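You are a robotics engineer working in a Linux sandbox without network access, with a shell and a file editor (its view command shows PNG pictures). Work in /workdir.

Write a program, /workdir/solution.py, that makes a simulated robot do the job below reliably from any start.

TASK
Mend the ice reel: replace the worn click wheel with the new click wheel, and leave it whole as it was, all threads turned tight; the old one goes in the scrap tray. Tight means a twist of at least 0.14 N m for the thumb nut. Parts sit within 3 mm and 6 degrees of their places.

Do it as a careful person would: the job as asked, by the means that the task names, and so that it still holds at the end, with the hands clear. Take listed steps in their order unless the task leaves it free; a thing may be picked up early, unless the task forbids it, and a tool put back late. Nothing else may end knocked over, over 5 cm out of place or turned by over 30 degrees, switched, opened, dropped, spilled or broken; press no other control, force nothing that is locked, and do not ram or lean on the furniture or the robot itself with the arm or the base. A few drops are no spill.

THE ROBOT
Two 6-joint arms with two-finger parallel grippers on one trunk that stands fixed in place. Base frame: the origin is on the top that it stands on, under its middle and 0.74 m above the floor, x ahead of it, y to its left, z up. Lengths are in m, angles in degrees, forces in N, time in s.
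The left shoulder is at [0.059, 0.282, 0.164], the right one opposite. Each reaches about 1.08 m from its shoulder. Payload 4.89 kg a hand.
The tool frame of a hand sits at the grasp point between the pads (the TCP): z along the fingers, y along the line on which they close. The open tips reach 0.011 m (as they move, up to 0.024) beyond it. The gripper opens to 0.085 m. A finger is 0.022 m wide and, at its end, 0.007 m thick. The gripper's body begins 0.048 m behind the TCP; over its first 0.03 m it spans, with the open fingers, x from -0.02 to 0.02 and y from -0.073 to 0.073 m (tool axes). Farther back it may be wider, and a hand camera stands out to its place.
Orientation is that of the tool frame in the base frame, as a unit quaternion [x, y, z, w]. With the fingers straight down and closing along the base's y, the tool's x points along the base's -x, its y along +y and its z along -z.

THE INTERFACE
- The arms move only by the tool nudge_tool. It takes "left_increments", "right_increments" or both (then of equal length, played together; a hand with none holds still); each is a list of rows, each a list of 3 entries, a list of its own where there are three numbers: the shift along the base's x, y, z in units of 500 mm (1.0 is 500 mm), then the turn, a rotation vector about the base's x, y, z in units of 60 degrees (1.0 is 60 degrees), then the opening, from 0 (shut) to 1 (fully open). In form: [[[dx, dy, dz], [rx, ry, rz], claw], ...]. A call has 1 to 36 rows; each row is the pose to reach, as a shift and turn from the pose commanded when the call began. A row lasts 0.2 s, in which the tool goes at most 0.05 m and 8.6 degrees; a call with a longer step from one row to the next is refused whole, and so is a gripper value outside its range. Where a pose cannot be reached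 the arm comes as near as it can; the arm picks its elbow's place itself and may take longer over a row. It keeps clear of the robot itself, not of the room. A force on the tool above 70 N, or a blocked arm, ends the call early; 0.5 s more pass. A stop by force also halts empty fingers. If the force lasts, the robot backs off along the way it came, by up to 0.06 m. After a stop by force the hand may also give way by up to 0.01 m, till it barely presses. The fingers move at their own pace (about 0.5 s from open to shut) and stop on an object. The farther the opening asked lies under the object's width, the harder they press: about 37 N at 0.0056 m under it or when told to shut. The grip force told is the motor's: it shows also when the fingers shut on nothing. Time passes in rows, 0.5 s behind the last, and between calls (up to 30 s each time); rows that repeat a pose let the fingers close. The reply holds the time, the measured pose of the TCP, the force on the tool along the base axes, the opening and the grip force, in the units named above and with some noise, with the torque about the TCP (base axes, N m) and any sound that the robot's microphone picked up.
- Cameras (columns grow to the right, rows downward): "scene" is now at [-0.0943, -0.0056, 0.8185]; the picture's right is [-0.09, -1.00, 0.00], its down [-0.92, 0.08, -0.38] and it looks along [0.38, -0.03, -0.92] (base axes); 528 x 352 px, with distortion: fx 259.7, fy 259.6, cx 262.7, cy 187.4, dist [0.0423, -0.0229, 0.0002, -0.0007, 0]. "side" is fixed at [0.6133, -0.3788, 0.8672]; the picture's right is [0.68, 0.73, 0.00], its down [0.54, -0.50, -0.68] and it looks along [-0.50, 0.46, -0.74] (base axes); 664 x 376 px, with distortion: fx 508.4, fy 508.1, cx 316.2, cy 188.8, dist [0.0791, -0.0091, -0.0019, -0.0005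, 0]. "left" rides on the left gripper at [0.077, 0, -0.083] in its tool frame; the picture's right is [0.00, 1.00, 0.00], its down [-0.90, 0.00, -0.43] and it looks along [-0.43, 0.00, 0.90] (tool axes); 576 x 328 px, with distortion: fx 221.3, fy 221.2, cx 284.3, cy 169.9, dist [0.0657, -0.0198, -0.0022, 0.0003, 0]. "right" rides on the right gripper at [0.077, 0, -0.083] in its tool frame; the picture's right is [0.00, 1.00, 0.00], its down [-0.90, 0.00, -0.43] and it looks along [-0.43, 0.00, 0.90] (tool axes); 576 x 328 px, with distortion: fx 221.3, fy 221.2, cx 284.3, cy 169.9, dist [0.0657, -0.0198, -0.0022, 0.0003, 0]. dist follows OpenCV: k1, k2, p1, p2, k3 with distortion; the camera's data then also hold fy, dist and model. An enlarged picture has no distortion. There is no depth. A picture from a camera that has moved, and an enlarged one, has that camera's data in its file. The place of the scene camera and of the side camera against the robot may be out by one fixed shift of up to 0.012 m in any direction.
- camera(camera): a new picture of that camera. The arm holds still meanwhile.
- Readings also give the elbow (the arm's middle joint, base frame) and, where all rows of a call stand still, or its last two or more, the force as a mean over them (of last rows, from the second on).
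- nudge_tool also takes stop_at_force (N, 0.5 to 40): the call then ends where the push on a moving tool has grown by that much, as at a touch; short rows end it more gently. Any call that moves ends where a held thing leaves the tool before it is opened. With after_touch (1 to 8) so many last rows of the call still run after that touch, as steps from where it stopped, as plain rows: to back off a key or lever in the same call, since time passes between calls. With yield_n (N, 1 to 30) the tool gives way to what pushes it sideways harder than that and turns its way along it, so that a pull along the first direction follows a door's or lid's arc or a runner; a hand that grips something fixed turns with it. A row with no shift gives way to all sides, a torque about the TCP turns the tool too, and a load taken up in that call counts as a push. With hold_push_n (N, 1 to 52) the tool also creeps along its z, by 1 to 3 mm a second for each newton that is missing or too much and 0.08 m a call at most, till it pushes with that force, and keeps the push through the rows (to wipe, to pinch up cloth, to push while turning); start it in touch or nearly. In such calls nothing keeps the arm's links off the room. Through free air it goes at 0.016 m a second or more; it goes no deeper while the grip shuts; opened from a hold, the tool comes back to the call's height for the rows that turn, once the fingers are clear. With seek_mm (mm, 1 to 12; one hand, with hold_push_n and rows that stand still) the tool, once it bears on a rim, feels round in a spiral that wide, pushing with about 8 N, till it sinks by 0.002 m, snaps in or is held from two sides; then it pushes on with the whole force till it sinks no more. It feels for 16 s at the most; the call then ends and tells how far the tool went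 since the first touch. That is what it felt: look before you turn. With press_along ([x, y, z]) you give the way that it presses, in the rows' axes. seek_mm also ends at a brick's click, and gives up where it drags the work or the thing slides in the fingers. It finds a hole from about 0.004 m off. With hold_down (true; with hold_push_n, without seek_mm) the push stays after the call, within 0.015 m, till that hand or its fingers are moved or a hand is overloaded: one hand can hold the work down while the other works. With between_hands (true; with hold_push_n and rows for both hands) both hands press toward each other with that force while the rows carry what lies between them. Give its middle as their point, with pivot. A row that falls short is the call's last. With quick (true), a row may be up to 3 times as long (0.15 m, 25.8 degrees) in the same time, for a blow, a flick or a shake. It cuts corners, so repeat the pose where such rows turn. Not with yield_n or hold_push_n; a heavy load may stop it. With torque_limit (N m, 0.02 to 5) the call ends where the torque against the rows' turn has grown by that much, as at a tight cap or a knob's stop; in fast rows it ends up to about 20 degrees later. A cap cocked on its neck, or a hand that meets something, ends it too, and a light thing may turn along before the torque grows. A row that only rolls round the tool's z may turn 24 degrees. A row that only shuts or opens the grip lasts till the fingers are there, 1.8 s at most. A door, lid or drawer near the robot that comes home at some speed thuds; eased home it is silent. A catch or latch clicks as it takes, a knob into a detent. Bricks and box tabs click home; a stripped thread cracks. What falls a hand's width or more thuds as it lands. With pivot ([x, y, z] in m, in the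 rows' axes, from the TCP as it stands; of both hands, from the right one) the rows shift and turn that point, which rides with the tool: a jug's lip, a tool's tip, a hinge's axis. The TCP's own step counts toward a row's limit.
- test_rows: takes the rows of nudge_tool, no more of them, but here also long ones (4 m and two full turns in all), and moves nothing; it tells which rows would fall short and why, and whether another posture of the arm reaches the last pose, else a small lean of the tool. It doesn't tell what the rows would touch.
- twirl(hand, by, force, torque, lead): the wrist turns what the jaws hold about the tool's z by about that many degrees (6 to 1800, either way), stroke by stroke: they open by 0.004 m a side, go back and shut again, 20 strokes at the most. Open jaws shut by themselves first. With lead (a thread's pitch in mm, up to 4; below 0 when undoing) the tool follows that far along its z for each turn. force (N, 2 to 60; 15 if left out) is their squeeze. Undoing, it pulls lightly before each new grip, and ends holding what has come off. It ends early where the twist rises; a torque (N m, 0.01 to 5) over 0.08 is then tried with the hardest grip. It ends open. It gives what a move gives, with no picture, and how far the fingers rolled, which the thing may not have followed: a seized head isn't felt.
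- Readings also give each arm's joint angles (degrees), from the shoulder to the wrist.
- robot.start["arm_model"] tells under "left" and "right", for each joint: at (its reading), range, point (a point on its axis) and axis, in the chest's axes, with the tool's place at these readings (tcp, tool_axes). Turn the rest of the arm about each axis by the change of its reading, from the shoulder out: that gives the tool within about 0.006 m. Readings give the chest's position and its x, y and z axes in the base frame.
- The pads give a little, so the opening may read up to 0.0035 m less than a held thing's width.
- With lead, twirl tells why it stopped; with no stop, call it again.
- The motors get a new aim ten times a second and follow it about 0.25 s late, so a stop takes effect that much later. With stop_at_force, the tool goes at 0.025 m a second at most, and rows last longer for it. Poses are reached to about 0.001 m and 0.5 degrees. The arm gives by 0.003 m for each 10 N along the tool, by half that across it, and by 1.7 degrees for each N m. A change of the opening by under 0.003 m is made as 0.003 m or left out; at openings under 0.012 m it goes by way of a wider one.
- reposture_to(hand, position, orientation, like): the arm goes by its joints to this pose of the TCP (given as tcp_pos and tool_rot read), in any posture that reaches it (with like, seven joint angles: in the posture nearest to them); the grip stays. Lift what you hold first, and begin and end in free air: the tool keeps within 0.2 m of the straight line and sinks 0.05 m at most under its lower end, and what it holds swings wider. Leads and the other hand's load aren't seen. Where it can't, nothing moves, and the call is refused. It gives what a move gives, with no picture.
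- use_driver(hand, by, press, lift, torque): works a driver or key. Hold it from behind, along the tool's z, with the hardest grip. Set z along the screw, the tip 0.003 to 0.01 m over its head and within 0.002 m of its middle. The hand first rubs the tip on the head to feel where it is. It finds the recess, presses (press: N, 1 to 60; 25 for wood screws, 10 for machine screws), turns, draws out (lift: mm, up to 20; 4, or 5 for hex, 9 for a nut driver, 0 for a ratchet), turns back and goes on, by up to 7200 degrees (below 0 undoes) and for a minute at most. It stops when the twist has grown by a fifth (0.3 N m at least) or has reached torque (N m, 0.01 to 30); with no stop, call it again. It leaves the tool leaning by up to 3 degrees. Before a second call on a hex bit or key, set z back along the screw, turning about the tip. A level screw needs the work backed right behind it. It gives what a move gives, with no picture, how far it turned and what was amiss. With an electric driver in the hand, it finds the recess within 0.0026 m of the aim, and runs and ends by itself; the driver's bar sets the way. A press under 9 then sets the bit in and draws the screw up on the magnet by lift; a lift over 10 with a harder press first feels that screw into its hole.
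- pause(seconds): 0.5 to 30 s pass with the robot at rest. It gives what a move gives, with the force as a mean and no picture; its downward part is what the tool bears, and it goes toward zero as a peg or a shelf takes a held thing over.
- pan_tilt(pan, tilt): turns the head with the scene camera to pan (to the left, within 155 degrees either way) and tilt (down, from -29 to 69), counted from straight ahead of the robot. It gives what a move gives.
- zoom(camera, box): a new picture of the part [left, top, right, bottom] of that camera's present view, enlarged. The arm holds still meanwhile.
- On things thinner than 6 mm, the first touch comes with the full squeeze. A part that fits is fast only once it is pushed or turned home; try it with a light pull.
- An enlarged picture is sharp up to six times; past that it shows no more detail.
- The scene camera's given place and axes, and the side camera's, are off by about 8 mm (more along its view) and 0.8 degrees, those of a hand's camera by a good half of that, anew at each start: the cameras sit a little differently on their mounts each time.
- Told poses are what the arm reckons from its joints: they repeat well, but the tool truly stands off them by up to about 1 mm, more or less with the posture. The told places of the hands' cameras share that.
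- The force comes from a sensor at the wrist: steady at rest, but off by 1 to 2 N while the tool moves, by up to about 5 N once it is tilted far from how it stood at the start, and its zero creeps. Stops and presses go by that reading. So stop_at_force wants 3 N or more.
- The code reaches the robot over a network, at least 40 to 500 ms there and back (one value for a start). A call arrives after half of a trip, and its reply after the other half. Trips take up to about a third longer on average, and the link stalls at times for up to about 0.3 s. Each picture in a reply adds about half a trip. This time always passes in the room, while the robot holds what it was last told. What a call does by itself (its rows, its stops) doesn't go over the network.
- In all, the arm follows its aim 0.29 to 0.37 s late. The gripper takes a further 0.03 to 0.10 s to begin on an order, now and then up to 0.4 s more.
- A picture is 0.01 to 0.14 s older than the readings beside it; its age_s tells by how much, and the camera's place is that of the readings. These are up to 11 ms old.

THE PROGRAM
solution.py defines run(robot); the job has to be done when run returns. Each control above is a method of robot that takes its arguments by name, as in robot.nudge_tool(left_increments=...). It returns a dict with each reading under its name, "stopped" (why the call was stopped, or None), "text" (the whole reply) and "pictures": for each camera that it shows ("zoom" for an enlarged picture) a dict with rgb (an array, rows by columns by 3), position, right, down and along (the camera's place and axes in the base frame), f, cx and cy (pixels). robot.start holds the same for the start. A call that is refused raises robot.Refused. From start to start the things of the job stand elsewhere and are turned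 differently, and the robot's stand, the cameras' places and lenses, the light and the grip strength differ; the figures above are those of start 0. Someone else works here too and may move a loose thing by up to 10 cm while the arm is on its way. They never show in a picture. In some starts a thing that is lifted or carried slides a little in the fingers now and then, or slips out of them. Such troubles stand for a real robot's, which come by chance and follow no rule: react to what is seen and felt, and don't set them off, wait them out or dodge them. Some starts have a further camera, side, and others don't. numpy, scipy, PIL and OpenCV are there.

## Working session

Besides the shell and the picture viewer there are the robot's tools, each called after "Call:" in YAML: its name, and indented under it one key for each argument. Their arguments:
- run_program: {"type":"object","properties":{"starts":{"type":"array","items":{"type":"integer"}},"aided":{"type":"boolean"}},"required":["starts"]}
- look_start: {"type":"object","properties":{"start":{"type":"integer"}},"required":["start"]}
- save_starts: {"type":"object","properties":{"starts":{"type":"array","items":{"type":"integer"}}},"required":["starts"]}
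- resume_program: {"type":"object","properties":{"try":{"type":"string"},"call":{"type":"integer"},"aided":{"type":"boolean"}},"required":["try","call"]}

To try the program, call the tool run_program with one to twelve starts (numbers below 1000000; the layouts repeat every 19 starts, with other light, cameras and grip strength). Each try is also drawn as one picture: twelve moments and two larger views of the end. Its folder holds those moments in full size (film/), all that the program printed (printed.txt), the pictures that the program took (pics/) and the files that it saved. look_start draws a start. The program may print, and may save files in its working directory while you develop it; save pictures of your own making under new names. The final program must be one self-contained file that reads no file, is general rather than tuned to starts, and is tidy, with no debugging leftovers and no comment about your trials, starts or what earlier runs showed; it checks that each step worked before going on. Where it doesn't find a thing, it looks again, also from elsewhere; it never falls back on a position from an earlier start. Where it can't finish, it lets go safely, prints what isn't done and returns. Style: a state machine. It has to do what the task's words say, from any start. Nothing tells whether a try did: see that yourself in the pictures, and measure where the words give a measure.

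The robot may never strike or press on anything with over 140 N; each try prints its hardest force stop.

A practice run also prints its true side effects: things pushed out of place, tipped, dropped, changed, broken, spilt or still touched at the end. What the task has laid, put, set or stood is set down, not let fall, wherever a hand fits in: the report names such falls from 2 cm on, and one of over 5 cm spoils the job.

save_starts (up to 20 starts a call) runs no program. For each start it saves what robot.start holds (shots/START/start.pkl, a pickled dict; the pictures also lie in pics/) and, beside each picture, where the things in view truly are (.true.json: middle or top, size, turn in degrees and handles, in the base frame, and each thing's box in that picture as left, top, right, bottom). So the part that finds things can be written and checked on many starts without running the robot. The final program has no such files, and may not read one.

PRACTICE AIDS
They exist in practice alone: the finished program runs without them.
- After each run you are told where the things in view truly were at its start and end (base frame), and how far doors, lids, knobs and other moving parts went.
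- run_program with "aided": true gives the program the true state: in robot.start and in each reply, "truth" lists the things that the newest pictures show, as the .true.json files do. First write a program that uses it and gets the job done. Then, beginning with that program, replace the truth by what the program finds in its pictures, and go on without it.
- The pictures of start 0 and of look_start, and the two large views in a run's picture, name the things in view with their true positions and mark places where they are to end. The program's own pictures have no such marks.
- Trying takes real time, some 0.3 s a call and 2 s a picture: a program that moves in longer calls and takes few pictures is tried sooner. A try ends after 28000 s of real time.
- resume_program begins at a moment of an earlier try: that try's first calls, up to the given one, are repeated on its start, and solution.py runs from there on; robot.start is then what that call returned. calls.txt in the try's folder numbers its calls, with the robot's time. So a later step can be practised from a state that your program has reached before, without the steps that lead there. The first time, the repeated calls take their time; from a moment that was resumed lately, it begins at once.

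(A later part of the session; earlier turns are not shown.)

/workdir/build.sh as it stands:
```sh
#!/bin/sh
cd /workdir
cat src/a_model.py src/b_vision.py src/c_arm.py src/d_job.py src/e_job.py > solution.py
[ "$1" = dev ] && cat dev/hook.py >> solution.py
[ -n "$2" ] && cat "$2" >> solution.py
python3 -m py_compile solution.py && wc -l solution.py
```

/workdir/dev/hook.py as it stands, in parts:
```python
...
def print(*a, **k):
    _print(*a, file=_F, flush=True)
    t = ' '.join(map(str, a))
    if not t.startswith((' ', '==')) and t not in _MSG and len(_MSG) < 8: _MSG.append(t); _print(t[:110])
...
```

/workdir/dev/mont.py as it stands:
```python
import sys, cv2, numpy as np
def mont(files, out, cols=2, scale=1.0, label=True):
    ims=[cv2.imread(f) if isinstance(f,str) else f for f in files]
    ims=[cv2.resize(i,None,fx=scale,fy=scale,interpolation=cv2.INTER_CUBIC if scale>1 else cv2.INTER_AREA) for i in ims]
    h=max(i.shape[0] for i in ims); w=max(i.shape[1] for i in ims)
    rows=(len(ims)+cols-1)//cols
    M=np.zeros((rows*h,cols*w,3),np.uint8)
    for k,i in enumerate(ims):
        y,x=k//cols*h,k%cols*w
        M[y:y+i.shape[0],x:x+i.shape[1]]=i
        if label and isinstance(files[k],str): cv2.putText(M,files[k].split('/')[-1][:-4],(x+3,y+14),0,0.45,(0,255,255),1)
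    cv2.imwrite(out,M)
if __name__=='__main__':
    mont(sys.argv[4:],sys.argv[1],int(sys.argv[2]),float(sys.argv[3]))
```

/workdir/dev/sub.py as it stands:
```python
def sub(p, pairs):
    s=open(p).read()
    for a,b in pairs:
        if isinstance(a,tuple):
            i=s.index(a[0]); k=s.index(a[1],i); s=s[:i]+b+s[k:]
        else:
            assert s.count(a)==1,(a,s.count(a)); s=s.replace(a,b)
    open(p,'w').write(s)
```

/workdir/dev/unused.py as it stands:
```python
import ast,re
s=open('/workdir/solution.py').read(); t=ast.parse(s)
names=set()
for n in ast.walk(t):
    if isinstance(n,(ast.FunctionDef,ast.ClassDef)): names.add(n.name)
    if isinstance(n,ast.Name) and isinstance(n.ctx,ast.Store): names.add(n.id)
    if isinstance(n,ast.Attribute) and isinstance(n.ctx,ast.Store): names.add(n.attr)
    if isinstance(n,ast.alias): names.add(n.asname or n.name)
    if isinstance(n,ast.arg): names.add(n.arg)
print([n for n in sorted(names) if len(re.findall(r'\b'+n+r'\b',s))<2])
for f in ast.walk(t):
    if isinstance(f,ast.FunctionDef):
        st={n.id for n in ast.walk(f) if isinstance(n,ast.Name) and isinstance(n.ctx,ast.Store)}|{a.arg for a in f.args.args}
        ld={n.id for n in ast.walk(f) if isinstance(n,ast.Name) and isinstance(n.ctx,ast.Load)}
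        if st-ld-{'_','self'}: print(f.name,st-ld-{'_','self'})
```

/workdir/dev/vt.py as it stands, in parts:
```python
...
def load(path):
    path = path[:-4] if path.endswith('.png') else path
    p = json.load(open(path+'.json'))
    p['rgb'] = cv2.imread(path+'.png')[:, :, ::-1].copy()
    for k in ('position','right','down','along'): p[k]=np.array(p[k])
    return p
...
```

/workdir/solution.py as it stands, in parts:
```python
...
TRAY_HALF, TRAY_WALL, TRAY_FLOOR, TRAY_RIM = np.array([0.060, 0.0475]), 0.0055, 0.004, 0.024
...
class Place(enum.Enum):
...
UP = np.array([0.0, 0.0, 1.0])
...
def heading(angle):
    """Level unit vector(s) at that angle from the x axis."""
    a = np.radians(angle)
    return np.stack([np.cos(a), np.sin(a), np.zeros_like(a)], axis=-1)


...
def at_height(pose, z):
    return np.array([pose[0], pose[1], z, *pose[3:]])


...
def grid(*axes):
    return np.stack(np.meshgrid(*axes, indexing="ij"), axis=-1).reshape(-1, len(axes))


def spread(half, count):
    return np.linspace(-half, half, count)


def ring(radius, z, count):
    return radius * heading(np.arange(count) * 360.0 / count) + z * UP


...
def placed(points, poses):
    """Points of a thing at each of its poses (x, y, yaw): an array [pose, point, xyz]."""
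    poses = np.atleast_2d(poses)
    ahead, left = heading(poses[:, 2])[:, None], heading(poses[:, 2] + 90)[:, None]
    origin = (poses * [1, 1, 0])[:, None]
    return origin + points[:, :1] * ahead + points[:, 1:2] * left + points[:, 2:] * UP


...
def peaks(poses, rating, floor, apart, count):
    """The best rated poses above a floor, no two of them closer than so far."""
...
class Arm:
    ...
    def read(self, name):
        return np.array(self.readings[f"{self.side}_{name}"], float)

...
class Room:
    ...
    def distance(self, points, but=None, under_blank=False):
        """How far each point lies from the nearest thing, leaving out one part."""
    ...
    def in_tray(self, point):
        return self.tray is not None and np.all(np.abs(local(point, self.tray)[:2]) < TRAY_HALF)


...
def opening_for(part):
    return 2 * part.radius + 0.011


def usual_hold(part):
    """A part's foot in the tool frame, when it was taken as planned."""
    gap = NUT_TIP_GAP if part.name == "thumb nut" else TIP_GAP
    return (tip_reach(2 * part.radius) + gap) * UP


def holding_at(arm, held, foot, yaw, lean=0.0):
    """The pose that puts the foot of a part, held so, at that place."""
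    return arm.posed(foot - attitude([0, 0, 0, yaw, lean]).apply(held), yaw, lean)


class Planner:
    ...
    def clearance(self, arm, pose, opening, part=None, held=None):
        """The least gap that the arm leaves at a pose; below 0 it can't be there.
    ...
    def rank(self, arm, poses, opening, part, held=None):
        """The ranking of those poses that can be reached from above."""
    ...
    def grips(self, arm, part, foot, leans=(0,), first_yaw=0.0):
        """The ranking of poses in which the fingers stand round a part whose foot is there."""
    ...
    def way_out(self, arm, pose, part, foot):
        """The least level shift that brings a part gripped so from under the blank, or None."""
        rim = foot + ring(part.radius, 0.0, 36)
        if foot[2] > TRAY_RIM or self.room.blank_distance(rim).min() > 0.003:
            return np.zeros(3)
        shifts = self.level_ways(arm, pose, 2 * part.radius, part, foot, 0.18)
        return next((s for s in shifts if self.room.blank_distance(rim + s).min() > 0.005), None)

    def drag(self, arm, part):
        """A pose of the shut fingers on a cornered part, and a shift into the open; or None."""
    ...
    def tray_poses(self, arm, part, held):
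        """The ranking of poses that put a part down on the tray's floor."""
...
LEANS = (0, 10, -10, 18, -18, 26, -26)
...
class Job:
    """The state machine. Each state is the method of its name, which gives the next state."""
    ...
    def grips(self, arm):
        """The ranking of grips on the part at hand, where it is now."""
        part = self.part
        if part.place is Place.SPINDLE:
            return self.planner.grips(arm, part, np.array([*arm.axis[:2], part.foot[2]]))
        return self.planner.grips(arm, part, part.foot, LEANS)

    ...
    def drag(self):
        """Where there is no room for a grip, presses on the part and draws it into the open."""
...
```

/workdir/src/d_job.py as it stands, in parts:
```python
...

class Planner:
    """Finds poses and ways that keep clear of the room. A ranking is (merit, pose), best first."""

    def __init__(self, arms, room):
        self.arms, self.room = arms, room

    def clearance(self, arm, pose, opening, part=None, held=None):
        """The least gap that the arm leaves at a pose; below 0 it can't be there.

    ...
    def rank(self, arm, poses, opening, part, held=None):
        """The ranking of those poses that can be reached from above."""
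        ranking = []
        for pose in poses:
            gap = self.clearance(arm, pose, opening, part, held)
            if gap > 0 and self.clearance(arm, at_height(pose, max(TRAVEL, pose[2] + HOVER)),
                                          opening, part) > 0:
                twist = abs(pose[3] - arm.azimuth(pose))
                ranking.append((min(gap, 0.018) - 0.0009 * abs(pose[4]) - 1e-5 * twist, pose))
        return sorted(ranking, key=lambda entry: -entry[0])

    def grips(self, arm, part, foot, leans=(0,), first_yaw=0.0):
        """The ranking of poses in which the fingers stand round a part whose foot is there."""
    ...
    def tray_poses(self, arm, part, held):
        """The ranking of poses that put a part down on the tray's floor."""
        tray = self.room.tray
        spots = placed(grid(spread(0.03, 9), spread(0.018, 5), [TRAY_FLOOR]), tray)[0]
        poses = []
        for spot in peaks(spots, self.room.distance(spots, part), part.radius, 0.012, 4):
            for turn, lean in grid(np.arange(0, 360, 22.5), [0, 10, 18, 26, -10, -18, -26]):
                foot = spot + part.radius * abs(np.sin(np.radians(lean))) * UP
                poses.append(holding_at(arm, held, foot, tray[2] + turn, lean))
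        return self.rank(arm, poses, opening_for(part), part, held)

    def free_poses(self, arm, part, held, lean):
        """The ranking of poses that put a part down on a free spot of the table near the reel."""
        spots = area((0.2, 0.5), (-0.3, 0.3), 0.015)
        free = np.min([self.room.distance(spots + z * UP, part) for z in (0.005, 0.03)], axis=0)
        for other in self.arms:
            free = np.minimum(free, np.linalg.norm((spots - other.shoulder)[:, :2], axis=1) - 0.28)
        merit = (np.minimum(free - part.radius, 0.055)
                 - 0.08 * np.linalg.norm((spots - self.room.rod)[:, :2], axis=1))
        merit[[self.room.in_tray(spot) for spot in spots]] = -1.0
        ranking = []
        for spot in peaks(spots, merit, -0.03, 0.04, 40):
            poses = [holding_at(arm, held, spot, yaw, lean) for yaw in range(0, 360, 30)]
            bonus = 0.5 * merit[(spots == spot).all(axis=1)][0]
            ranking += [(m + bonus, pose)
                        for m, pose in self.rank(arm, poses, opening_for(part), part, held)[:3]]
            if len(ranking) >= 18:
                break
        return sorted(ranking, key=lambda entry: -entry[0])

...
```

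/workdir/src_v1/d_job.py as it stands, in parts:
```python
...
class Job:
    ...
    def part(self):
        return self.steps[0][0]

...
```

```bash
cd /workdir && ls runs/022_start3017 && ls runs/022_start3017/pics | tr '\n' ' ' | cut -c1-1800; echo; head -c 600 runs/022_start3017/calls.txt; echo; grep -n -i "stop" runs/022_start3017/calls.txt | cut -c1-220 | sed -n 1,60p
```

```text
calls.txt
film
film.png
pics
printed.txt
solution.py
000_left.json 000_left.png 000_right.json 000_right.png 000_scene.json 000_scene.png 000_side.json 000_side.png 011_right.json 011_right.png 012_right.json 012_right.png 016_zoom.json 016_zoom.png 018_zoom.json 018_zoom.png 021_zoom.json 021_zoom.png 023_zoom.json 023_zoom.png 026_zoom.json 026_zoom.png 028_zoom.json 028_zoom.png 031_zoom.json 031_zoom.png 045_zoom.json 045_zoom.png 047_zoom.json 047_zoom.png 050_zoom.json 050_zoom.png 052_zoom.json 052_zoom.png 055_zoom.json 055_zoom.png 057_zoom.json 057_zoom.png 060_zoom.json 060_zoom.png 063_left.json 063_left.png 064_left.json 064_left.png 065_zoom.json 065_zoom.png 071_zoom.json 071_zoom.png 093_zoom.json 093_zoom.png 098_zoom.json 098_zoom.png 110_zoom.json 110_zoom.png 114_zoom.json 114_zoom.png 126_zoom.json 126_zoom.png 130_zoom.json 130_zoom.png 138_left.json 138_left.png 145_zoom.json 145_zoom.png 149_zoom.json 149_zoom.png 163_zoom.json 163_zoom.png 167_left.json 167_left.png 168_zoom.json 168_zoom.png 169_zoom.json 169_zoom.png 173_zoom.json 173_zoom.png 183_zoom.json 183_zoom.png 195_zoom.json 195_zoom.png 199_zoom.json 199_zoom.png 206_zoom.json 206_zoom.png 215_zoom.json 215_zoom.png 219_zoom.json 219_zoom.png 226_zoom.json 226_zoom.png 236_zoom.json 236_zoom.png 237_zoom.json 237_zoom.png 241_zoom.json 241_zoom.png 251_zoom.json 251_zoom.png 254_left.json 254_left.png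 255_zoom.json 255_zoom.png 259_zoom.json 259_zoom.png 271_zoom.json 271_zoom.png 275_zoom.json 275_zoom.png 282_zoom.json 282_zoom.png 296_zoom.json 296_zoom.png 317_zoom.json 317_zoom.png 321_left.json 321_left.png 322_zoom.json 322_zoom.png 

1 0.9 s nudge_tool
2 5.6 s nudge_tool
3 9.9 s nudge_tool
4 10.8 s nudge_tool
5 14.5 s nudge_tool
6 14.6 s test_rows
7 16.7 s nudge_tool
8 16.8 s camera
9 18.4 s camera
10 19.0 s test_rows
11 22.7 s nudge_tool
12 22.7 s zoom
13 24.7 s nudge_tool
14 24.8 s zoom
15 28.4 s nudge_tool
16 28.4 s zoom
17 32.1 s nudge_tool
18 32.1 s zoom
19 35.8 s nudge_tool
20 35.8 s zoom
21 37.7 s nudge_tool
22 37.8 s zoom
23 41.6 s nudge_tool
24 41.6 s zoom
25 43.6 s nudge_tool
26 48.3 s nudge_tool
27 53.1 s nudge_tool
28 56.1 s nudge_tool
29 61.0 s nudge_tool
30 64.7 s nudge_tool
31 64.8 s test_rows
32 69.5 s nudg
```

```bash
cd /workdir && cat dev/pp.py; for s in 3016 3018 52117; do ls runs/022_start$s/pics | grep png | tail -8 | tr '\n' ' '; echo; done; ls runs/022_start3016/film
```

```text
import glob, json, pickle, cv2, numpy as np, sys
sys.path.insert(0,'/workdir/dev')
from mont import mont
def files(run): return sorted((x for x in glob.glob(f'/workdir/runs/{run}/pics/*.png') if '/000_' not in x), key=lambda x:int(x.split('/')[-1].split('_')[0]))
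if __name__=='__main__':
    # pp.py out cols scale run:n,n,n run:n...
    ims=[]
    for a in sys.argv[4:]:
        run,ns=a.split(':'); f=files(run)
        for n in ns.split(','):
            im=cv2.imread(f[int(n)-1]); cv2.putText(im,f'{run} #{n}',(3,16),0,0.55,(0,255,255),2); ims.append(im)
    mont(ims,sys.argv[1],int(sys.argv[2]),float(sys.argv[3]))
212_zoom.png 213_zoom.png 218_zoom.png 225_zoom.png 241_zoom.png 274_zoom.png 279_left.png 280_zoom.png 
213_zoom.png 214_zoom.png 218_zoom.png 226_zoom.png 238_zoom.png 257_zoom.png 261_left.png 262_zoom.png 
237_zoom.png 238_zoom.png 242_zoom.png 249_zoom.png 261_zoom.png 279_zoom.png 283_left.png 284_zoom.png 
00_0s.png
01_17s.png
02_42s.png
03_62s.png
04_85s.png
05_106s.png
06_311s.png
07_365s.png
08_427s.png
09_501s.png
10_675s.png
11_773s.png
```

```bash
cd /workdir && python3 - <<'EOF'
import cv2,sys
sys.path.insert(0,'dev')
from mont import mont
ims=[]
for r,f in [('3017','149_zoom'),('3017','163_zoom'),('3017','168_zoom'),('3017','169_zoom'),('3017','173_zoom'),('3017','183_zoom'),('3016','274_zoom'),('3018','257_zoom'),('52117','279_zoom')]:
    im=cv2.imread(f'runs/022_start{r}/pics/{f}.png'); cv2.putText(im,f'{r} {f}',(3,16),0,0.55,(0,255,255),2); ims.append(im)
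mont(ims,'/tmp/a.png',3,0.8)
EOF
sed -n 125,165p runs/022_start3017/calls.txt | tr '\n' ';'; for f in 149 163 168 169 173 183; do python3 -c "
import json;d=json.load(open('runs/022_start3017/pics/${f}_zoom.json'));print($f,[round(x,3) for x in d['position']],[round(x,2) for x in d['along']])"; done
```

```text
125 435.8 s nudge_tool;126 437.7 s nudge_tool;127 439.6 s nudge_tool;128 441.5 s nudge_tool;129 443.9 s nudge_tool;130 446.2 s nudge_tool;131 447.7 s nudge_tool;132 450.0 s nudge_tool;133 451.9 s nudge_tool;134 452.0 s test_rows;135 456.7 s nudge_tool;136 458.4 s nudge_tool;137 458.5 s zoom;138 458.9 s test_rows;139 463.6 s nudge_tool;140 463.7 s camera;141 465.1 s zoom;142 465.6 s zoom;143 480.1 s nudge_tool;144 480.1 s test_rows;145 482.6 s nudge_tool;146 482.7 s zoom;147 484.5 s nudge_tool;148 486.4 s nudge_tool;149 488.3 s nudge_tool;150 489.5 s nudge_tool;151 492.4 s nudge_tool;152 494.7 s nudge_tool;153 494.9 s test_rows;154 498.0 s nudge_tool;155 498.1 s zoom;156 500.7 s nudge_tool;157 501.8 s nudge_tool;158 502.9 s nudge_tool;159 504.0 s nudge_tool;160 507.7 s nudge_tool;161 511.0 s nudge_tool;162 513.0 s nudge_tool;163 514.9 s nudge_tool;164 516.3 s nudge_tool;165 517.6 s nudge_tool;149 [0.312, -0.1, 0.167] [0.0, -0.43, -0.9]
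163 [0.316, -0.056, 0.243] [0.07, 0.42, -0.91]
168 [0.268, -0.115, 0.343] [0.24, -0.36, -0.9]
169 [0.268, -0.115, 0.343] [0.24, -0.36, -0.9]
173 [0.313, -0.101, 0.167] [-0.0, -0.43, -0.9]
183 [0.329, 0.096, 0.22] [-0.0, -0.43, -0.9]
```

View /tmp/a.png

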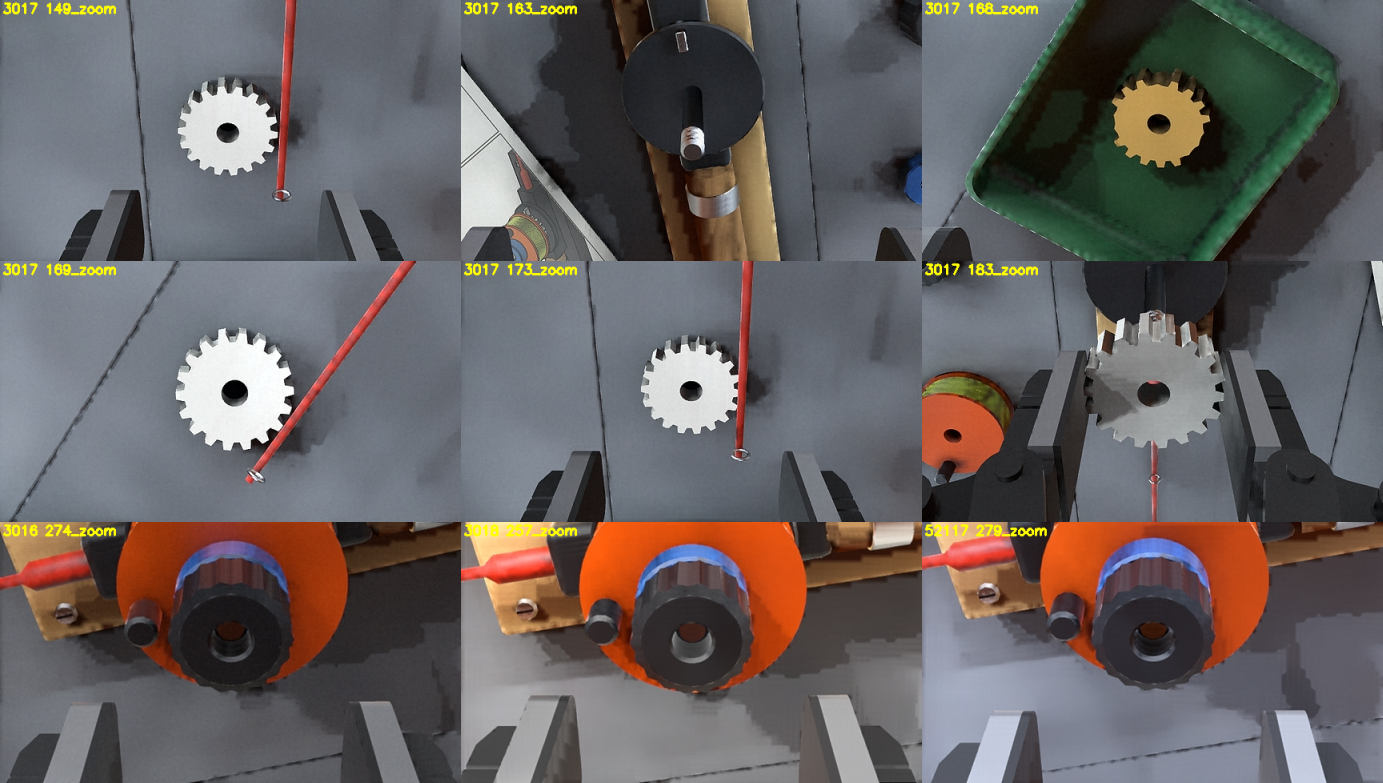

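```bash
cd /workdir && ls shots | head -30 | tr '\n' ' '; cat > dev/t18.py <<'EOF'
import pickle, types, sys, json, time
exec(open('/workdir/solution.py').read())
np.set_printoptions(precision=4, suppress=True, linewidth=200)
def job(start, rod, tray, leaflet, wheel):
    r=types.SimpleNamespace(start=pickle.load(open(f'/workdir/shots/{start}/start.pkl','rb')), Refused=RuntimeError)
    J=Job(r); J.room.rod=np.array(rod,float); J.room.tray=np.array(tray,float); J.room.leaflet=np.array(leaflet,float)
    for a in J.arms: a.axis=np.array([*rod[:2],0.052])
    J.new.foot,J.new.place=np.array([*wheel,0.]),Place.TABLE
    return J
if __name__=='__main__':
  for dx in (-0.002,-0.001,0,0.001,0.002,0.004):
    J=job(15,(0.33,0.02,-90),(0.32,-0.32,90),(0.555,-0.027,20),(0.311+dx,-0.178)); P=J.planner
    for a in J.arms:
        t=time.time(); g=P.grips(a,J.new,J.new.foot,LEANS)
        print(dx,a.side,len(g),round(time.time()-t,2),[(round(m,4),p[3:].round().tolist(),'shut',round(P.clearance(a,p,0.038,J.new),4),P.way_out(a,p,J.new,J.new.foot).round(3).tolist()) for m,p in g[:2]])
EOF
python3 dev/t18.py
```

```text
0 1 10 11 12 13 14 15 16 17 18 2 3 4 5 6 7 8 9 -0.002 right 9 1.03 [(np.float64(0.0028), [-0.0, 0.0], 'shut', np.float64(0.003), [-0.009, 0.005, 0.0]), (np.float64(0.0014), [180.0, 0.0], 'shut', np.float64(0.003), [-0.009, 0.005, 0.0])]
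-0.002 left 12 1.19 [(np.float64(0.0024), [0.0, 0.0], 'shut', np.float64(0.003), [-0.009, 0.005, 0.0]), (np.float64(0.0018), [-180.0, 0.0], 'shut', np.float64(0.003), [-0.009, 0.005, 0.0])]
-0.001 right 8 1.47 [(np.float64(0.0018), [0.0, 0.0], 'shut', np.float64(0.002), [-0.009, 0.005, 0.0]), (np.float64(0.0004), [180.0, 0.0], 'shut', np.float64(0.002), [-0.009, 0.005, 0.0])]
-0.001 left 8 1.97 [(np.float64(0.0014), [0.0, 0.0], 'shut', np.float64(0.002), [-0.009, 0.005, 0.0]), (np.float64(0.0008), [-180.0, 0.0], 'shut', np.float64(0.002), [-0.009, 0.005, 0.0])]
0 right 8 2.25 [(np.float64(0.0008), [-0.0, 0.0], 'shut', np.float64(0.001), [-0.01, 0.0, 0.0]), (np.float64(-0.0006), [180.0, 0.0], 'shut', np.float64(0.001), [-0.01, 0.0, 0.0])]
0 left 8 2.02 [(np.float64(0.0004), [-0.0, 0.0], 'shut', np.float64(0.001), [-0.01, 0.0, 0.0]), (np.float64(-0.0002), [-180.0, 0.0], 'shut', np.float64(0.001), [-0.01, 0.0, 0.0])]
0.001 right 8 2.5 [(np.float64(-0.0002), [0.0, 0.0], 'shut', np.float64(0.0), [-0.01, 0.0, 0.0]), (np.float64(-0.0016), [180.0, 0.0], 'shut', np.float64(0.0), [-0.01, 0.0, 0.0])]
0.001 left 8 2.4 [(np.float64(-0.0006), [0.0, 0.0], 'shut', np.float64(0.0), [-0.01, 0.0, 0.0]), (np.float64(-0.0012), [-180.0, 0.0], 'shut', np.float64(0.0), [-0.01, 0.0, 0.0])]
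0.002 right 20 3.15 [(np.float64(0.0028), [90.0, 0.0], 'shut', np.float64(-0.002), [0.028, -0.048, 0.0]), (np.float64(0.0024), [-90.0, 0.0], 'shut', np.float64(-0.002), [0.028, -0.048, 0.0])]
0.002 left 20 3.18 [(np.float64(0.0032), [-90.0, 0.0], 'shut', np.float64(-0.002), [0.028, -0.048, 0.0]), (np.float64(0.002), [90.0, 0.0], 'shut', np.float64(-0.002), [0.028, -0.048, 0.0])]
0.004 right 10 3.72 [(np.float64(0.0048), [90.0, 0.0], 'shut', np.float64(0.0), [0.0, -0.045, 0.0]), (np.float64(0.0044), [-90.0, 0.0], 'shut', np.float64(0.0), [0.0, -0.045, 0.0])]
0.004 left 10 4.05 [(np.float64(0.0051), [-90.0, 0.0], 'shut', np.float64(0.0), [0.0, -0.045, 0.0]), (np.float64(0.0041), [90.0, 0.0], 'shut', np.float64(0.0), [0.0, -0.045, 0.0])]
```

```bash
cd /workdir && cp solution.py dev/solution_v2_24of24.py && python3 - <<'EOF'
import sys; sys.path.insert(0,'dev')
from sub import sub
sub('src/d_job.py',[('''        """The ranking of those poses that can be reached from above."""
        ranking = []
        for pose in poses:
            gap = self.clearance(arm, pose, opening, part, held)
''','''        """The ranking of those poses that can be reached from above, and shut on the part in."""
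        ranking = []
        for pose in poses:
            gap = self.clearance(arm, pose, opening, part, held)
            if gap > 0 and opening:
                gap = min(gap, self.clearance(arm, pose, 2 * part.radius, part, held))
''')])
sub('src/d_job.py',[('that can be reached from above, and shut on the part in."""','that can be reached from above, fingers open or shut."""')])
EOF
./build.sh && python3 dev/t18.py; head -c 700 dev/layouts.json
```

```text
1712 solution.py
-0.002 right 9 0.99 [(np.float64(0.0028), [-0.0, 0.0], 'shut', np.float64(0.003), [-0.009, 0.005, 0.0]), (np.float64(0.0014), [180.0, 0.0], 'shut', np.float64(0.003), [-0.009, 0.005, 0.0])]
-0.002 left 12 0.8 [(np.float64(0.0024), [0.0, 0.0], 'shut', np.float64(0.003), [-0.009, 0.005, 0.0]), (np.float64(0.0018), [-180.0, 0.0], 'shut', np.float64(0.003), [-0.009, 0.005, 0.0])]
-0.001 right 8 0.63 [(np.float64(0.0018), [0.0, 0.0], 'shut', np.float64(0.002), [-0.009, 0.005, 0.0]), (np.float64(0.0004), [180.0, 0.0], 'shut', np.float64(0.002), [-0.009, 0.005, 0.0])]
-0.001 left 8 0.65 [(np.float64(0.0014), [0.0, 0.0], 'shut', np.float64(0.002), [-0.009, 0.005, 0.0]), (np.float64(0.0008), [-180.0, 0.0], 'shut', np.float64(0.002), [-0.009, 0.005, 0.0])]
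0 right 8 0.82 [(np.float64(0.0008), [-0.0, 0.0], 'shut', np.float64(0.001), [-0.01, 0.0, 0.0]), (np.float64(-0.0006), [180.0, 0.0], 'shut', np.float64(0.001), [-0.01, 0.0, 0.0])]
0 left 8 0.62 [(np.float64(0.0004), [-0.0, 0.0], 'shut', np.float64(0.001), [-0.01, 0.0, 0.0]), (np.float64(-0.0002), [-180.0, 0.0], 'shut', np.float64(0.001), [-0.01, 0.0, 0.0])]
0.001 right 8 0.6 [(np.float64(-0.0002), [0.0, 0.0], 'shut', np.float64(0.0), [-0.01, 0.0, 0.0]), (np.float64(-0.0016), [180.0, 0.0], 'shut', np.float64(0.0), [-0.01, 0.0, 0.0])]
0.001 left 8 0.61 [(np.float64(-0.0006), [0.0, 0.0], 'shut', np.float64(0.0), [-0.01, 0.0, 0.0]), (np.float64(-0.0012), [-180.0, 0.0], 'shut', np.float64(0.0), [-0.01, 0.0, 0.0])]
0.002 right 6 0.63 [(np.float64(-0.0077), [0.0, -10.0], 'shut', np.float64(0.0015), [-0.013, 0.007, 0.0]), (np.float64(-0.0091), [180.0, 10.0], 'shut', np.float64(0.0015), [-0.013, 0.007, 0.0])]
0.002 left 6 0.68 [(np.float64(-0.0081), [-0.0, -10.0], 'shut', np.float64(0.0015), [-0.013, 0.007, 0.0]), (np.float64(-0.0088), [-180.0, 10.0], 'shut', np.float64(0.0015), [-0.013, 0.007, 0.0])]
0.004 right 13 2.37 [(np.float64(-0.0007), [90.0, 0.0], 'shut', np.float64(0.0), [0.0, -0.045, 0.0]), (np.float64(-0.0011), [-90.0, 0.0], 'shut', np.float64(0.0), [0.0, -0.045, 0.0])]
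0.004 left 13 1.91 [(np.float64(-0.0004), [-90.0, 0.0], 'shut', np.float64(0.0), [0.0, -0.045, 0.0]), (np.float64(-0.0014), [90.0, 0.0], 'shut', np.float64(0.0), [0.0, -0.045, 0.0])]
{"0": {"rod": [0.18, 0.07, -90.0], "leaflet": [0.504, -0.002, -91.0], "tray": [0.25, -0.154, -38.0], "new": [0.239, 0.038, -116.0]}, "1": {"rod": [0.23, -0.08, -90.0], "leaflet": [0.551, -0.191, -89.0], "tray": [0.241, -0.23, 37.0], "new": [0.354, -0.392, -69.0]}, "2": {"rod": [0.23, 0.02, -90.0], "leaflet": [0.487, 0.073, -81.0], "tray": [0.22, -0.32, -90.0], "new": [0.304, 0.008, 97.0]}, "3": {"rod": [0.33, -0.03, -90.0], "leaflet": [0.595, -0.143, -84.0], "tray": [0.32, -0.37, -90.0], "new": [0.261, -0.237, 33.0]}, "4": {"rod": [0.23, 0.02, -90.0], "leaflet": [0.545, 0.045, -88.0], "tray": [0.345, -0.039, 100.0], "new": [0.302, -0.257, 125.0]}, "5": {"rod": [0.28, -0.13, -90.0], "leaflet"
```

```bash
cd /workdir && cat > dev/t19.py <<'EOF'
import pickle, types, sys, json, multiprocessing as mp
exec(open(sys.argv[1]).read())
L=json.load(open('/workdir/dev/layouts.json'))
def one(k):
    l=L[k]; r=types.SimpleNamespace(start=pickle.load(open(f'/workdir/shots/{k}/start.pkl','rb')), Refused=RuntimeError)
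    J=Job(r); P=J.planner; rod=l['rod']
    J.room.rod=np.array(rod,float); J.room.tray=np.array(l['tray'],float); J.room.leaflet=np.array(l['leaflet'],float)+[0,0,90]
    for a in J.arms: a.axis=np.array([*rod[:2],0.052])
    J.new.foot,J.new.place=np.array([*l['new'][:2],0.]),Place.TABLE
    J.spool.spin=-90
    for p in (J.nut,J.collar,J.spool,J.worn): p.foot,p.place=at_height(rod,p.seat),Place.SPINDLE
    f=lambda g:f'{len(g):2d}/{g[0][0]*1000:5.1f}' if g else ' 0/ ----'
    o=[]
    for p in (J.nut,J.collar,J.spool,J.worn):
        o.append(p.name.split()[-1][:3]+' '+' '.join(f(P.grips(a,p,p.foot)) for a in J.arms)); p.place=Place.HAND
    o.append('tray '+' '.join(f(P.tray_poses(a,J.worn,usual_hold(J.worn))[:30]) for a in J.arms))
    o.append('new '+' '.join(f(P.grips(a,J.new,J.new.foot,LEANS)) for a in J.arms))
    return f'{k:>2} '+'|'.join(o)
with mp.Pool(2) as p: print('\n'.join(p.map(one,list(L))))
EOF
python3 dev/t19.py solution.py > /tmp/new.txt; python3 dev/t19.py dev/solution_v2_24of24.py > /tmp/old.txt; cat /tmp/new.txt; echo; diff /tmp/old.txt /tmp/new.txt | grep '^<' | head -6
```

```text
 0 nut 22/  9.4 22/  9.3|col  8/  9.7  9/  9.6|spo 21/  8.8 21/  8.8|whe 12/  2.3 12/  2.3|tray 30/  5.8 30/  5.3|new 30/  7.4 29/  7.4
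 1 nut 22/  9.2 22/  9.4|col 10/  9.5  9/  9.7|spo 22/  8.8 22/  8.8|whe 13/  2.3 12/  2.3|tray  2/ -9.1  4/ -9.4|new 30/ 17.9 30/ 18.0
 2 nut 22/  9.3 22/  9.3|col  9/  9.6  9/  9.6|spo 22/  8.7 22/  8.8|whe 12/  2.2 12/  2.3|tray 30/ -4.5 30/  3.5|new 30/ 11.9 30/ 11.4
 3 nut 22/  9.2 22/  9.2|col 10/  9.5 10/  9.5|spo 22/  8.7 22/  8.8|whe 13/  2.2 13/  2.3|tray 30/  3.8 30/  3.5|new 30/ 18.0 30/ 17.8
 4 nut 22/  9.3 22/  9.3|col  9/  9.6  9/  9.6|spo 22/  8.7 22/  8.8|whe 12/  2.2 12/  2.3|tray 30/  5.7 30/  5.5|new 30/ 17.9 30/ 18.0
 5 nut 22/  9.1 22/  9.4|col 10/  9.4  9/  9.7|spo 22/  8.7 22/  8.8|whe 13/  2.2 12/  2.3|tray 30/ -3.4 30/ -5.0|new 30/ 17.9 30/ 17.9
 6 nut 22/  9.2 22/  9.2|col 10/  9.5 10/  9.5|spo 22/  8.8 22/  8.7|whe 13/  2.3 13/  2.2|tray 30/  5.3 30/  5.6|new 30/ 15.1 30/ 14.8
 7 nut 22/  9.3 22/  9.2|col  9/  9.6 10/  9.5|spo 22/  8.8 22/  8.8|whe 12/  2.3 13/  2.3|tray 30/  3.9 30/  3.5|new 30/ 17.8 30/ 14.7
 8 nut 22/  9.3 22/  9.2|col  9/  9.6 10/  9.5|spo 22/  8.8 22/  8.8|whe 12/  2.3 13/  2.3|tray 30/  3.9 30/  3.5|new 30/ 17.9 30/ 17.3
 9 nut 22/  9.2 22/  9.4|col 10/  9.5  9/  9.7|spo 22/  8.8 22/  8.8|whe 13/  2.3 12/  2.3|tray 30/  5.7 30/  5.2|new  7/-10.6 30/  7.1
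10 nut 22/  9.1 22/  9.3|col 10/  9.4  9/  9.6|spo 22/  8.7 22/  8.8|whe 13/  2.2 12/  2.3|tray 30/  5.5 30/  5.3|new 30/ 17.9 30/ 17.9
11 nut 22/  9.2 22/  9.2|col 10/  9.5 10/  9.5|spo 22/  8.7 22/  8.8|whe 13/  2.2 13/  2.3|tray 30/  3.8 30/  3.5|new 30/  9.5 30/  9.6
12 nut 22/  9.2 22/  9.2|col 10/  9.5 10/  9.5|spo 22/  8.7 22/  8.8|whe 13/  2.2 13/  2.3|tray 30/  5.5 30/  5.3|new 30/ 17.9 30/ 17.9
13 nut 22/  9.2 22/  9.2|col 10/  9.5 10/  9.5|spo 22/  8.8 22/  8.7|whe 13/  2.3 13/  2.2|tray 30/  3.9 30/  3.4|new 30/ 18.0 30/ 18.0
14 nut 22/  9.3 22/  9.2|col  9/  9.6 10/  9.5|spo 22/  8.8 22/  8.8|whe 12/  2.3 13/  2.3|tray 30/  3.9 30/  3.5|new 30/  9.0 30/  8.7
15 nut 22/  9.2 22/  9.2|col 10/  9.5 10/  9.5|spo 22/  8.8 22/  8.7|whe 13/  2.3 13/  2.2|tray 30/  3.9 30/  3.4|new  8/  0.8  8/  0.4
16 nut 22/  9.3 22/  9.3|col  9/  9.6  9/  9.6|spo 22/  8.7 22/  8.8|whe 12/  2.2 12/  2.3|tray 30/ -4.5 30/  3.5|new 30/ 17.2 30/ 17.9
17 nut 22/  9.2 22/  9.2|col 10/  9.5 10/  9.5|spo 22/  8.8 22/  8.7|whe 13/  2.3 13/  2.2|tray 30/  3.9 30/  3.4|new 30/ 17.9 30/ 18.0
18 nut 22/  9.2 22/  9.3|col 10/  9.5  9/  9.6|spo 22/  8.8 22/  8.8|whe 13/  2.3 12/  2.3|tray 30/  5.7 30/  5.5|new 30/ 17.9 30/ 17.7

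<  0 nut 22/ 14.9 22/ 14.8|col  8/ 15.2  9/ 15.1|spo 21/  8.8 21/  8.8|whe 15/  2.3 15/  2.3|tray 30/  5.8 30/  5.4|new 30/  7.4 29/  7.4
<  1 nut 22/ 14.7 22/ 14.9|col 10/ 15.0  9/ 15.2|spo 22/  8.8 22/  8.8|whe 16/  2.3 16/  2.3|tray  2/ -9.1  4/ -9.4|new 30/ 17.9 30/ 18.0
<  2 nut 22/ 14.8 22/ 14.8|col  9/ 15.1  9/ 15.1|spo 22/  8.7 22/  8.8|whe 16/  2.2 16/  2.3|tray 30/ -3.7 30/  5.4|new 30/ 11.9 30/ 11.4
<  3 nut 22/ 14.7 22/ 14.7|col 10/ 15.0 10/ 15.0|spo 22/  8.7 22/  8.8|whe 16/  2.2 16/  2.3|tray 30/  5.4 30/  5.4|new 30/ 18.0 30/ 17.8
<  4 nut 22/ 14.8 22/ 14.8|col  9/ 15.1  9/ 15.1|spo 22/  8.7 22/  8.8|whe 16/  2.2 16/  2.3|tray 30/  5.7 30/  5.5|new 30/ 17.9 30/ 18.0
<  5 nut 22/ 14.6 22/ 14.9|col 10/ 14.9  9/ 15.2|spo 22/  8.8 22/  8.8|whe 16/  2.2 16/  2.3|tray 30/ -3.2 30/ -3.3|new 30/ 17.9 30/ 17.9
```

```bash
cd /workdir && cat > dev/t20.py <<'EOF'
import pickle, types, sys, json, multiprocessing as mp
exec(open(sys.argv[1]).read())
L=json.load(open('/workdir/dev/layouts.json'))
def one(a):
    k,seed=a; rng=np.random.default_rng(seed)
    l=L[k]; r=types.SimpleNamespace(start=pickle.load(open(f'/workdir/shots/{k}/start.pkl','rb')), Refused=RuntimeError)
    J=Job(r); P=J.planner; rod=np.array(l['rod'],float)+rng.normal(size=3)*[0.0005,0.0005,0.5]
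    J.room.rod=rod; J.room.tray=np.array(l['tray'],float)+rng.normal(size=3)*[0.002,0.002,1.0]; J.room.leaflet=np.array(l['leaflet'],float)+[0,0,90]
    J.worn.place=Place.HAND
    R=[P.tray_poses(a,J.worn,usual_hold(J.worn)) for a in J.arms]
    return ' '.join(f'{len(g)}/{g[0][0]*1000:.0f}/{g[0][1][4]:.0f}' if g else 'NONE' for g in R)
with mp.Pool(2) as p: print(' | '.join(p.map(one,[(sys.argv[2],s) for s in range(40)])))
EOF
python3 dev/t20.py solution.py 1
```

```text
2/-9/-10 4/-9/-10 | 2/-9/-10 2/-9/-10 | 2/-9/-10 2/-9/-10 | 2/-9/-10 2/-9/-10 | 2/-9/-10 4/-9/-10 | 2/-9/-10 6/-9/-10 | 2/-9/-10 6/-9/-10 | 2/-9/-10 4/-9/-10 | 2/-9/-10 6/-9/-10 | 4/0/0 8/0/0 | 2/-9/-10 6/-9/-10 | 2/-9/-10 2/-9/-10 | 2/-9/-10 4/-9/-10 | 2/-9/-10 4/-9/-10 | 2/-9/-10 2/-9/-10 | 2/-9/-10 4/-9/-10 | 2/-9/-10 6/-9/-10 | 2/-9/-10 4/-9/-10 | 2/-9/-10 2/-9/-10 | 2/-9/-10 2/-9/-10 | 2/-9/-10 4/-9/-10 | 13/3/0 22/3/0 | 2/-9/-10 6/-9/-10 | NONE NONE | 2/-9/-10 6/-9/-10 | 2/-9/-10 2/-9/-10 | 2/-9/-10 6/-9/-10 | 2/-9/-10 2/-9/-10 | 2/-9/-10 6/-9/-10 | 2/-9/-10 4/-9/-10 | 2/-9/-10 6/-9/-10 | 2/-9/-10 2/-9/-10 | 2/-9/-10 4/-9/-10 | 2/-9/-10 4/-9/-10 | 2/-9/-10 2/-9/-10 | 2/-9/-10 4/-9/-10 | 2/-9/-10 6/-9/-10 | 2/-9/-10 6/-9/-10 | 2/-9/-10 6/-9/-10 | 2/-9/-10 4/-9/-10
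```

```bash
cd /workdir && cat > dev/t21.py <<'EOF'
import pickle, types, sys, json, multiprocessing as mp, time
exec(open('solution.py').read())
L=json.load(open('/workdir/dev/layouts.json'))
k='1'; l=L[k]; r=types.SimpleNamespace(start=pickle.load(open(f'/workdir/shots/{k}/start.pkl','rb')), Refused=RuntimeError)
J=Job(r); P=J.planner; J.room.rod=np.array(l['rod'],float); tray=J.room.tray=np.array(l['tray'],float); J.room.leaflet=np.array(l['leaflet'],float)+[0,0,90]
J.worn.place=Place.HAND; part=J.worn; held=usual_hold(part); arm=J.arms[1]
xs,ys=spread(0.034,18),spread(0.022,12)
t=time.time()
for y in ys[::-1]:
    row=[]
    for x in xs:
        spot=placed(np.array([[x,y,TRAY_FLOOR]]),tray)[0]; d=J.room.distance(spot,part)[0]-part.radius
        if d<=0: row.append('   .    '); continue
        R=P.rank(arm,[holding_at(arm,held,spot[0],yaw) for yaw in range(0,180,10)],opening_for(part),part,held)
        row.append(f'{d*1000:2.0f}/{R[0][0]*1000:3.1f}  ' if R else f'{d*1000:2.0f}/ -   ')
    print(f'{y*1000:4.0f}',''.join(row))
print(time.time()-t)
EOF
python3 dev/t21.py
```

```text
  22    .       .       .       .       .       .       .       .       .       .       .       .       .       .       .       .       .       .    
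  18    .     1/ -      .       .       .       .       .       .       .       .       .       .       .       .       .       .     1/ -      .    
  14    .       .       .       .       .       .       .       .       .       .       .       .       .       .       .     0/ -    4/ -      .    
  10    .       .       .       .       .       .       .       .       .       .       .       .       .       .       .     3/ -    3/ -      .    
   6    .       .       .       .       .       .       .       .       .       .       .       .       .       .     2/1.2   5/-0.2   4/ -      .    
   2    .       .       .       .       .       .       .       .       .       .       .       .       .     1/0.6   4/1.8   7/1.5   4/-0.1     .    
  -2    .       .       .       .       .       .       .       .       .       .       .       .     0/-0.2   4/2.9   7/2.8   8/1.5   4/1.8     .    
  -6    .       .       .       .       .       .       .       .       .       .       .       .     3/1.2   6/1.8   9/1.2   7/-0.2   3/-0.6     .    
 -10    .       .       .       .       .       .       .       .       .       .       .     2/ -    5/-1.2   8/-1.2  11/ -    8/ -    4/ -      .    
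 -14    .       .       .       .       .       .       .       .       .       .     1/ -    4/ -    7/ -    7/ -    7/ -    7/ -    3/ -      .    
 -18    .       .       .       .       .       .       .       .       .     0/ -    3/ -    3/ -    3/ -    3/ -    3/ -    3/ -    3/ -      .    
 -22    .       .       .       .       .       .       .       .       .       .       .       .       .       .       .       .       .       .    
1.6399617195129395
```

```bash
cd /workdir && python3 - <<'EOF'
import sys; sys.path.insert(0,'dev')
from sub import sub
sub('src/d_job.py',[(('''        spots = placed(grid(spread(0.03, 9)''','''    def free_poses'''),'''        spots = placed(grid(spread(0.032, 17), spread(0.02, 11), [TRAY_FLOOR]), tray)[0]
        spots = peaks(spots, self.room.distance(spots, part), part.radius, 0.003, 28)
        ranking = []
        for lean in LEANS:
            raised = part.radius * abs(np.sin(np.radians(lean))) * UP
            for yaw in tray[2] + np.arange(0, 360, 15):
                poses = [holding_at(arm, held, spot + raised, yaw, lean) for spot in spots]
                ranking += self.rank(arm, poses, opening_for(part), part, held)[:1]
            if len(ranking) >= 8:
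                break
        return best_first(ranking)

'''),
('''        return sorted(ranking, key=lambda entry: -entry[0])

    def grips''','''        return best_first(ranking)

    def grips'''),
('''        return sorted(ranking, key=lambda entry: -entry[0])

    def route''','''        return best_first(ranking)

    def route'''),
('''class Planner:''','''def best_first(ranking):
    return sorted(ranking, key=lambda entry: -entry[0])


class Planner:''')])
EOF
./build.sh; time python3 dev/t20.py solution.py 1; time python3 dev/t19.py solution.py | sed -E 's/nut.*\|tray/tray/; s/\|new.*//' | tr '\n' ';'
```

```text
1720 solution.py
8/3/0 11/2/0 | 9/3/0 10/2/0 | 10/3/0 10/2/0 | 9/3/0 10/2/0 | 8/3/0 11/3/0 | 9/3/0 12/3/0 | 11/3/0 8/3/0 | 8/3/0 11/2/0 | 9/3/0 12/3/0 | 12/3/0 8/3/0 | 9/3/0 12/3/0 | 9/3/0 10/2/0 | 9/3/0 11/3/0 | 8/3/0 11/2/0 | 8/3/0 10/2/0 | 8/3/0 10/2/0 | 11/3/0 13/3/0 | 10/3/0 9/2/0 | 10/3/0 9/2/0 | 9/3/0 11/2/0 | 8/3/0 11/3/0 | 12/3/0 8/3/0 | 10/3/0 12/3/0 | 8/3/0 8/2/0 | 9/3/0 12/3/0 | 10/3/0 10/2/0 | 9/3/0 13/3/0 | 9/3/0 10/2/0 | 9/3/0 12/2/0 | 9/3/0 12/3/0 | 8/3/0 10/2/0 | 10/3/0 9/2/0 | 10/3/0 12/3/0 | 8/3/0 10/2/0 | 9/3/0 11/2/0 | 9/3/0 12/3/0 | 9/3/0 12/3/0 | 9/3/0 12/3/0 | 9/3/0 12/3/0 | 8/3/0 11/2/0
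 0 tray 22/  5.8 22/  5.3; 1 tray  9/  3.3 12/  2.7; 2 tray 15/ -3.7 22/  5.3; 3 tray 22/  5.8 22/  5.4; 4 tray 22/  5.7 22/  5.5; 5 tray 13/ -2.6  8/ -4.5; 6 tray 22/  5.3 22/  5.6; 7 tray 22/  5.9 22/  5.4; 8 tray 22/  5.9 22/  5.4; 9 tray 22/  5.8 22/  5.2;10 tray 22/  5.5 22/  5.3;11 tray 22/  5.8 22/  5.4;12 tray 22/  5.5 22/  5.3;13 tray 22/  5.9 23/  5.4;14 tray 22/  5.9 22/  5.4;15 tray 22/  5.9 23/  5.4;16 tray 15/ -3.7 22/  5.3;17 tray 22/  5.9 23/  5.4;18 tray 22/  5.7 22/  5.5;
real	2m46.786s
user	5m26.069s
sys	0m0.142s

real	2m5.710s
user	3m59.574s
sys	0m0.212s
```

```bash
cd /workdir && cat > dev/t22.py <<'EOF'
import pickle, types, sys, json, multiprocessing as mp, collections
exec(open('solution.py').read())
L=json.load(open('/workdir/dev/layouts.json'))
def one(a):
    k,seed=a; rng=np.random.default_rng(seed*100+int(k)); l=L[k]
    r=types.SimpleNamespace(start=pickle.load(open(f'/workdir/shots/{k}/start.pkl','rb')), Refused=RuntimeError)
    J=Job(r); P=J.planner; room=J.room
    room.rod=np.array(l['rod'],float); room.tray=np.array(l['tray'],float); room.leaflet=np.array(l['leaflet'],float)+[0,0,90]
    for a in J.arms: a.axis=np.array([*room.rod[:2],0.052])
    while True:
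        foot=np.array([*l['new'][:2],0.])+rng.uniform(0.03,0.1)*heading(rng.uniform(0,360))
        d=room.distance(foot+ring(0.019,0.003,24),J.new,True).min()
        if d>0.003 and not room.in_tray(foot) and min(np.linalg.norm((foot-a.shoulder)[:2]) for a in J.arms)>0.11: break
    J.new.foot,J.new.place=foot,Place.TABLE
    if any(P.grips(a,J.new,foot,LEANS) for a in J.arms): return 'grip',k,foot,d
    if any(P.drag(a,J.new) for a in J.arms): return 'drag',k,foot,d
    return 'NONE',k,foot,d
with mp.Pool(2) as p: R=p.map(one,[(k,s) for k in L for s in range(20)])
print(collections.Counter(r[0] for r in R))
for r in R:
    if r[0]!='grip': print(r[0],r[1],r[2].round(3),round(r[3],3),L[r[1]]['rod'],L[r[1]]['leaflet'])
EOF
time python3 dev/t22.py
```

```text
Counter({'grip': 378, 'drag': 2})
drag 5 [ 0.304 -0.238  0.   ] 0.008 [0.28, -0.13, -90.0] [0.507, -0.087, -90.0]
drag 17 [ 0.315 -0.146  0.   ] 0.066 [0.33, 0.02, -90.0] [0.623, -0.09, -83.0]
real	3m7.301s
user	5m47.361s
sys	0m0.500s
```

```bash
cd /workdir && ./build.sh && awk 'length>100' solution.py; python3 dev/unused.py; sed -n '/def rank/,/def grips/p;/def tray_poses/,/def free_poses/p' solution.py
```

```text
1720 solution.py
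['calibrate', 'give_up', 'grasp', 'inspect', 'locate', 'next_step', 'recover', 'set_aside', 'start_thread', 'survey', 'turn_spool', 'unscrew']
    def rank(self, arm, poses, opening, part, held=None):
        """The ranking of those poses that can be reached from above, fingers open or shut."""
        ranking = []
        for pose in poses:
            gap = self.clearance(arm, pose, opening, part, held)
            if gap > 0 and opening:
                gap = min(gap, self.clearance(arm, pose, 2 * part.radius, part, held))
            if gap > 0 and self.clearance(arm, at_height(pose, max(TRAVEL, pose[2] + HOVER)),
                                          opening, part) > 0:
                twist = abs(pose[3] - arm.azimuth(pose))
                ranking.append((min(gap, 0.018) - 0.0009 * abs(pose[4]) - 1e-5 * twist, pose))
        return best_first(ranking)

    def grips(self, arm, part, foot, leans=(0,), first_yaw=0.0):
    def tray_poses(self, arm, part, held):
        """The ranking of poses that put a part down on the tray's floor."""
        tray = self.room.tray
        spots = placed(grid(spread(0.032, 17), spread(0.02, 11), [TRAY_FLOOR]), tray)[0]
        spots = peaks(spots, self.room.distance(spots, part), part.radius, 0.003, 28)
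        ranking = []
        for lean in LEANS:
            raised = part.radius * abs(np.sin(np.radians(lean))) * UP
            for yaw in tray[2] + np.arange(0, 360, 15):
                poses = [holding_at(arm, held, spot + raised, yaw, lean) for spot in spots]
                ranking += self.rank(arm, poses, opening_for(part), part, held)[:1]
            if len(ranking) >= 8:
                break
        return best_first(ranking)

    def free_poses(self, arm, part, held, lean):
```

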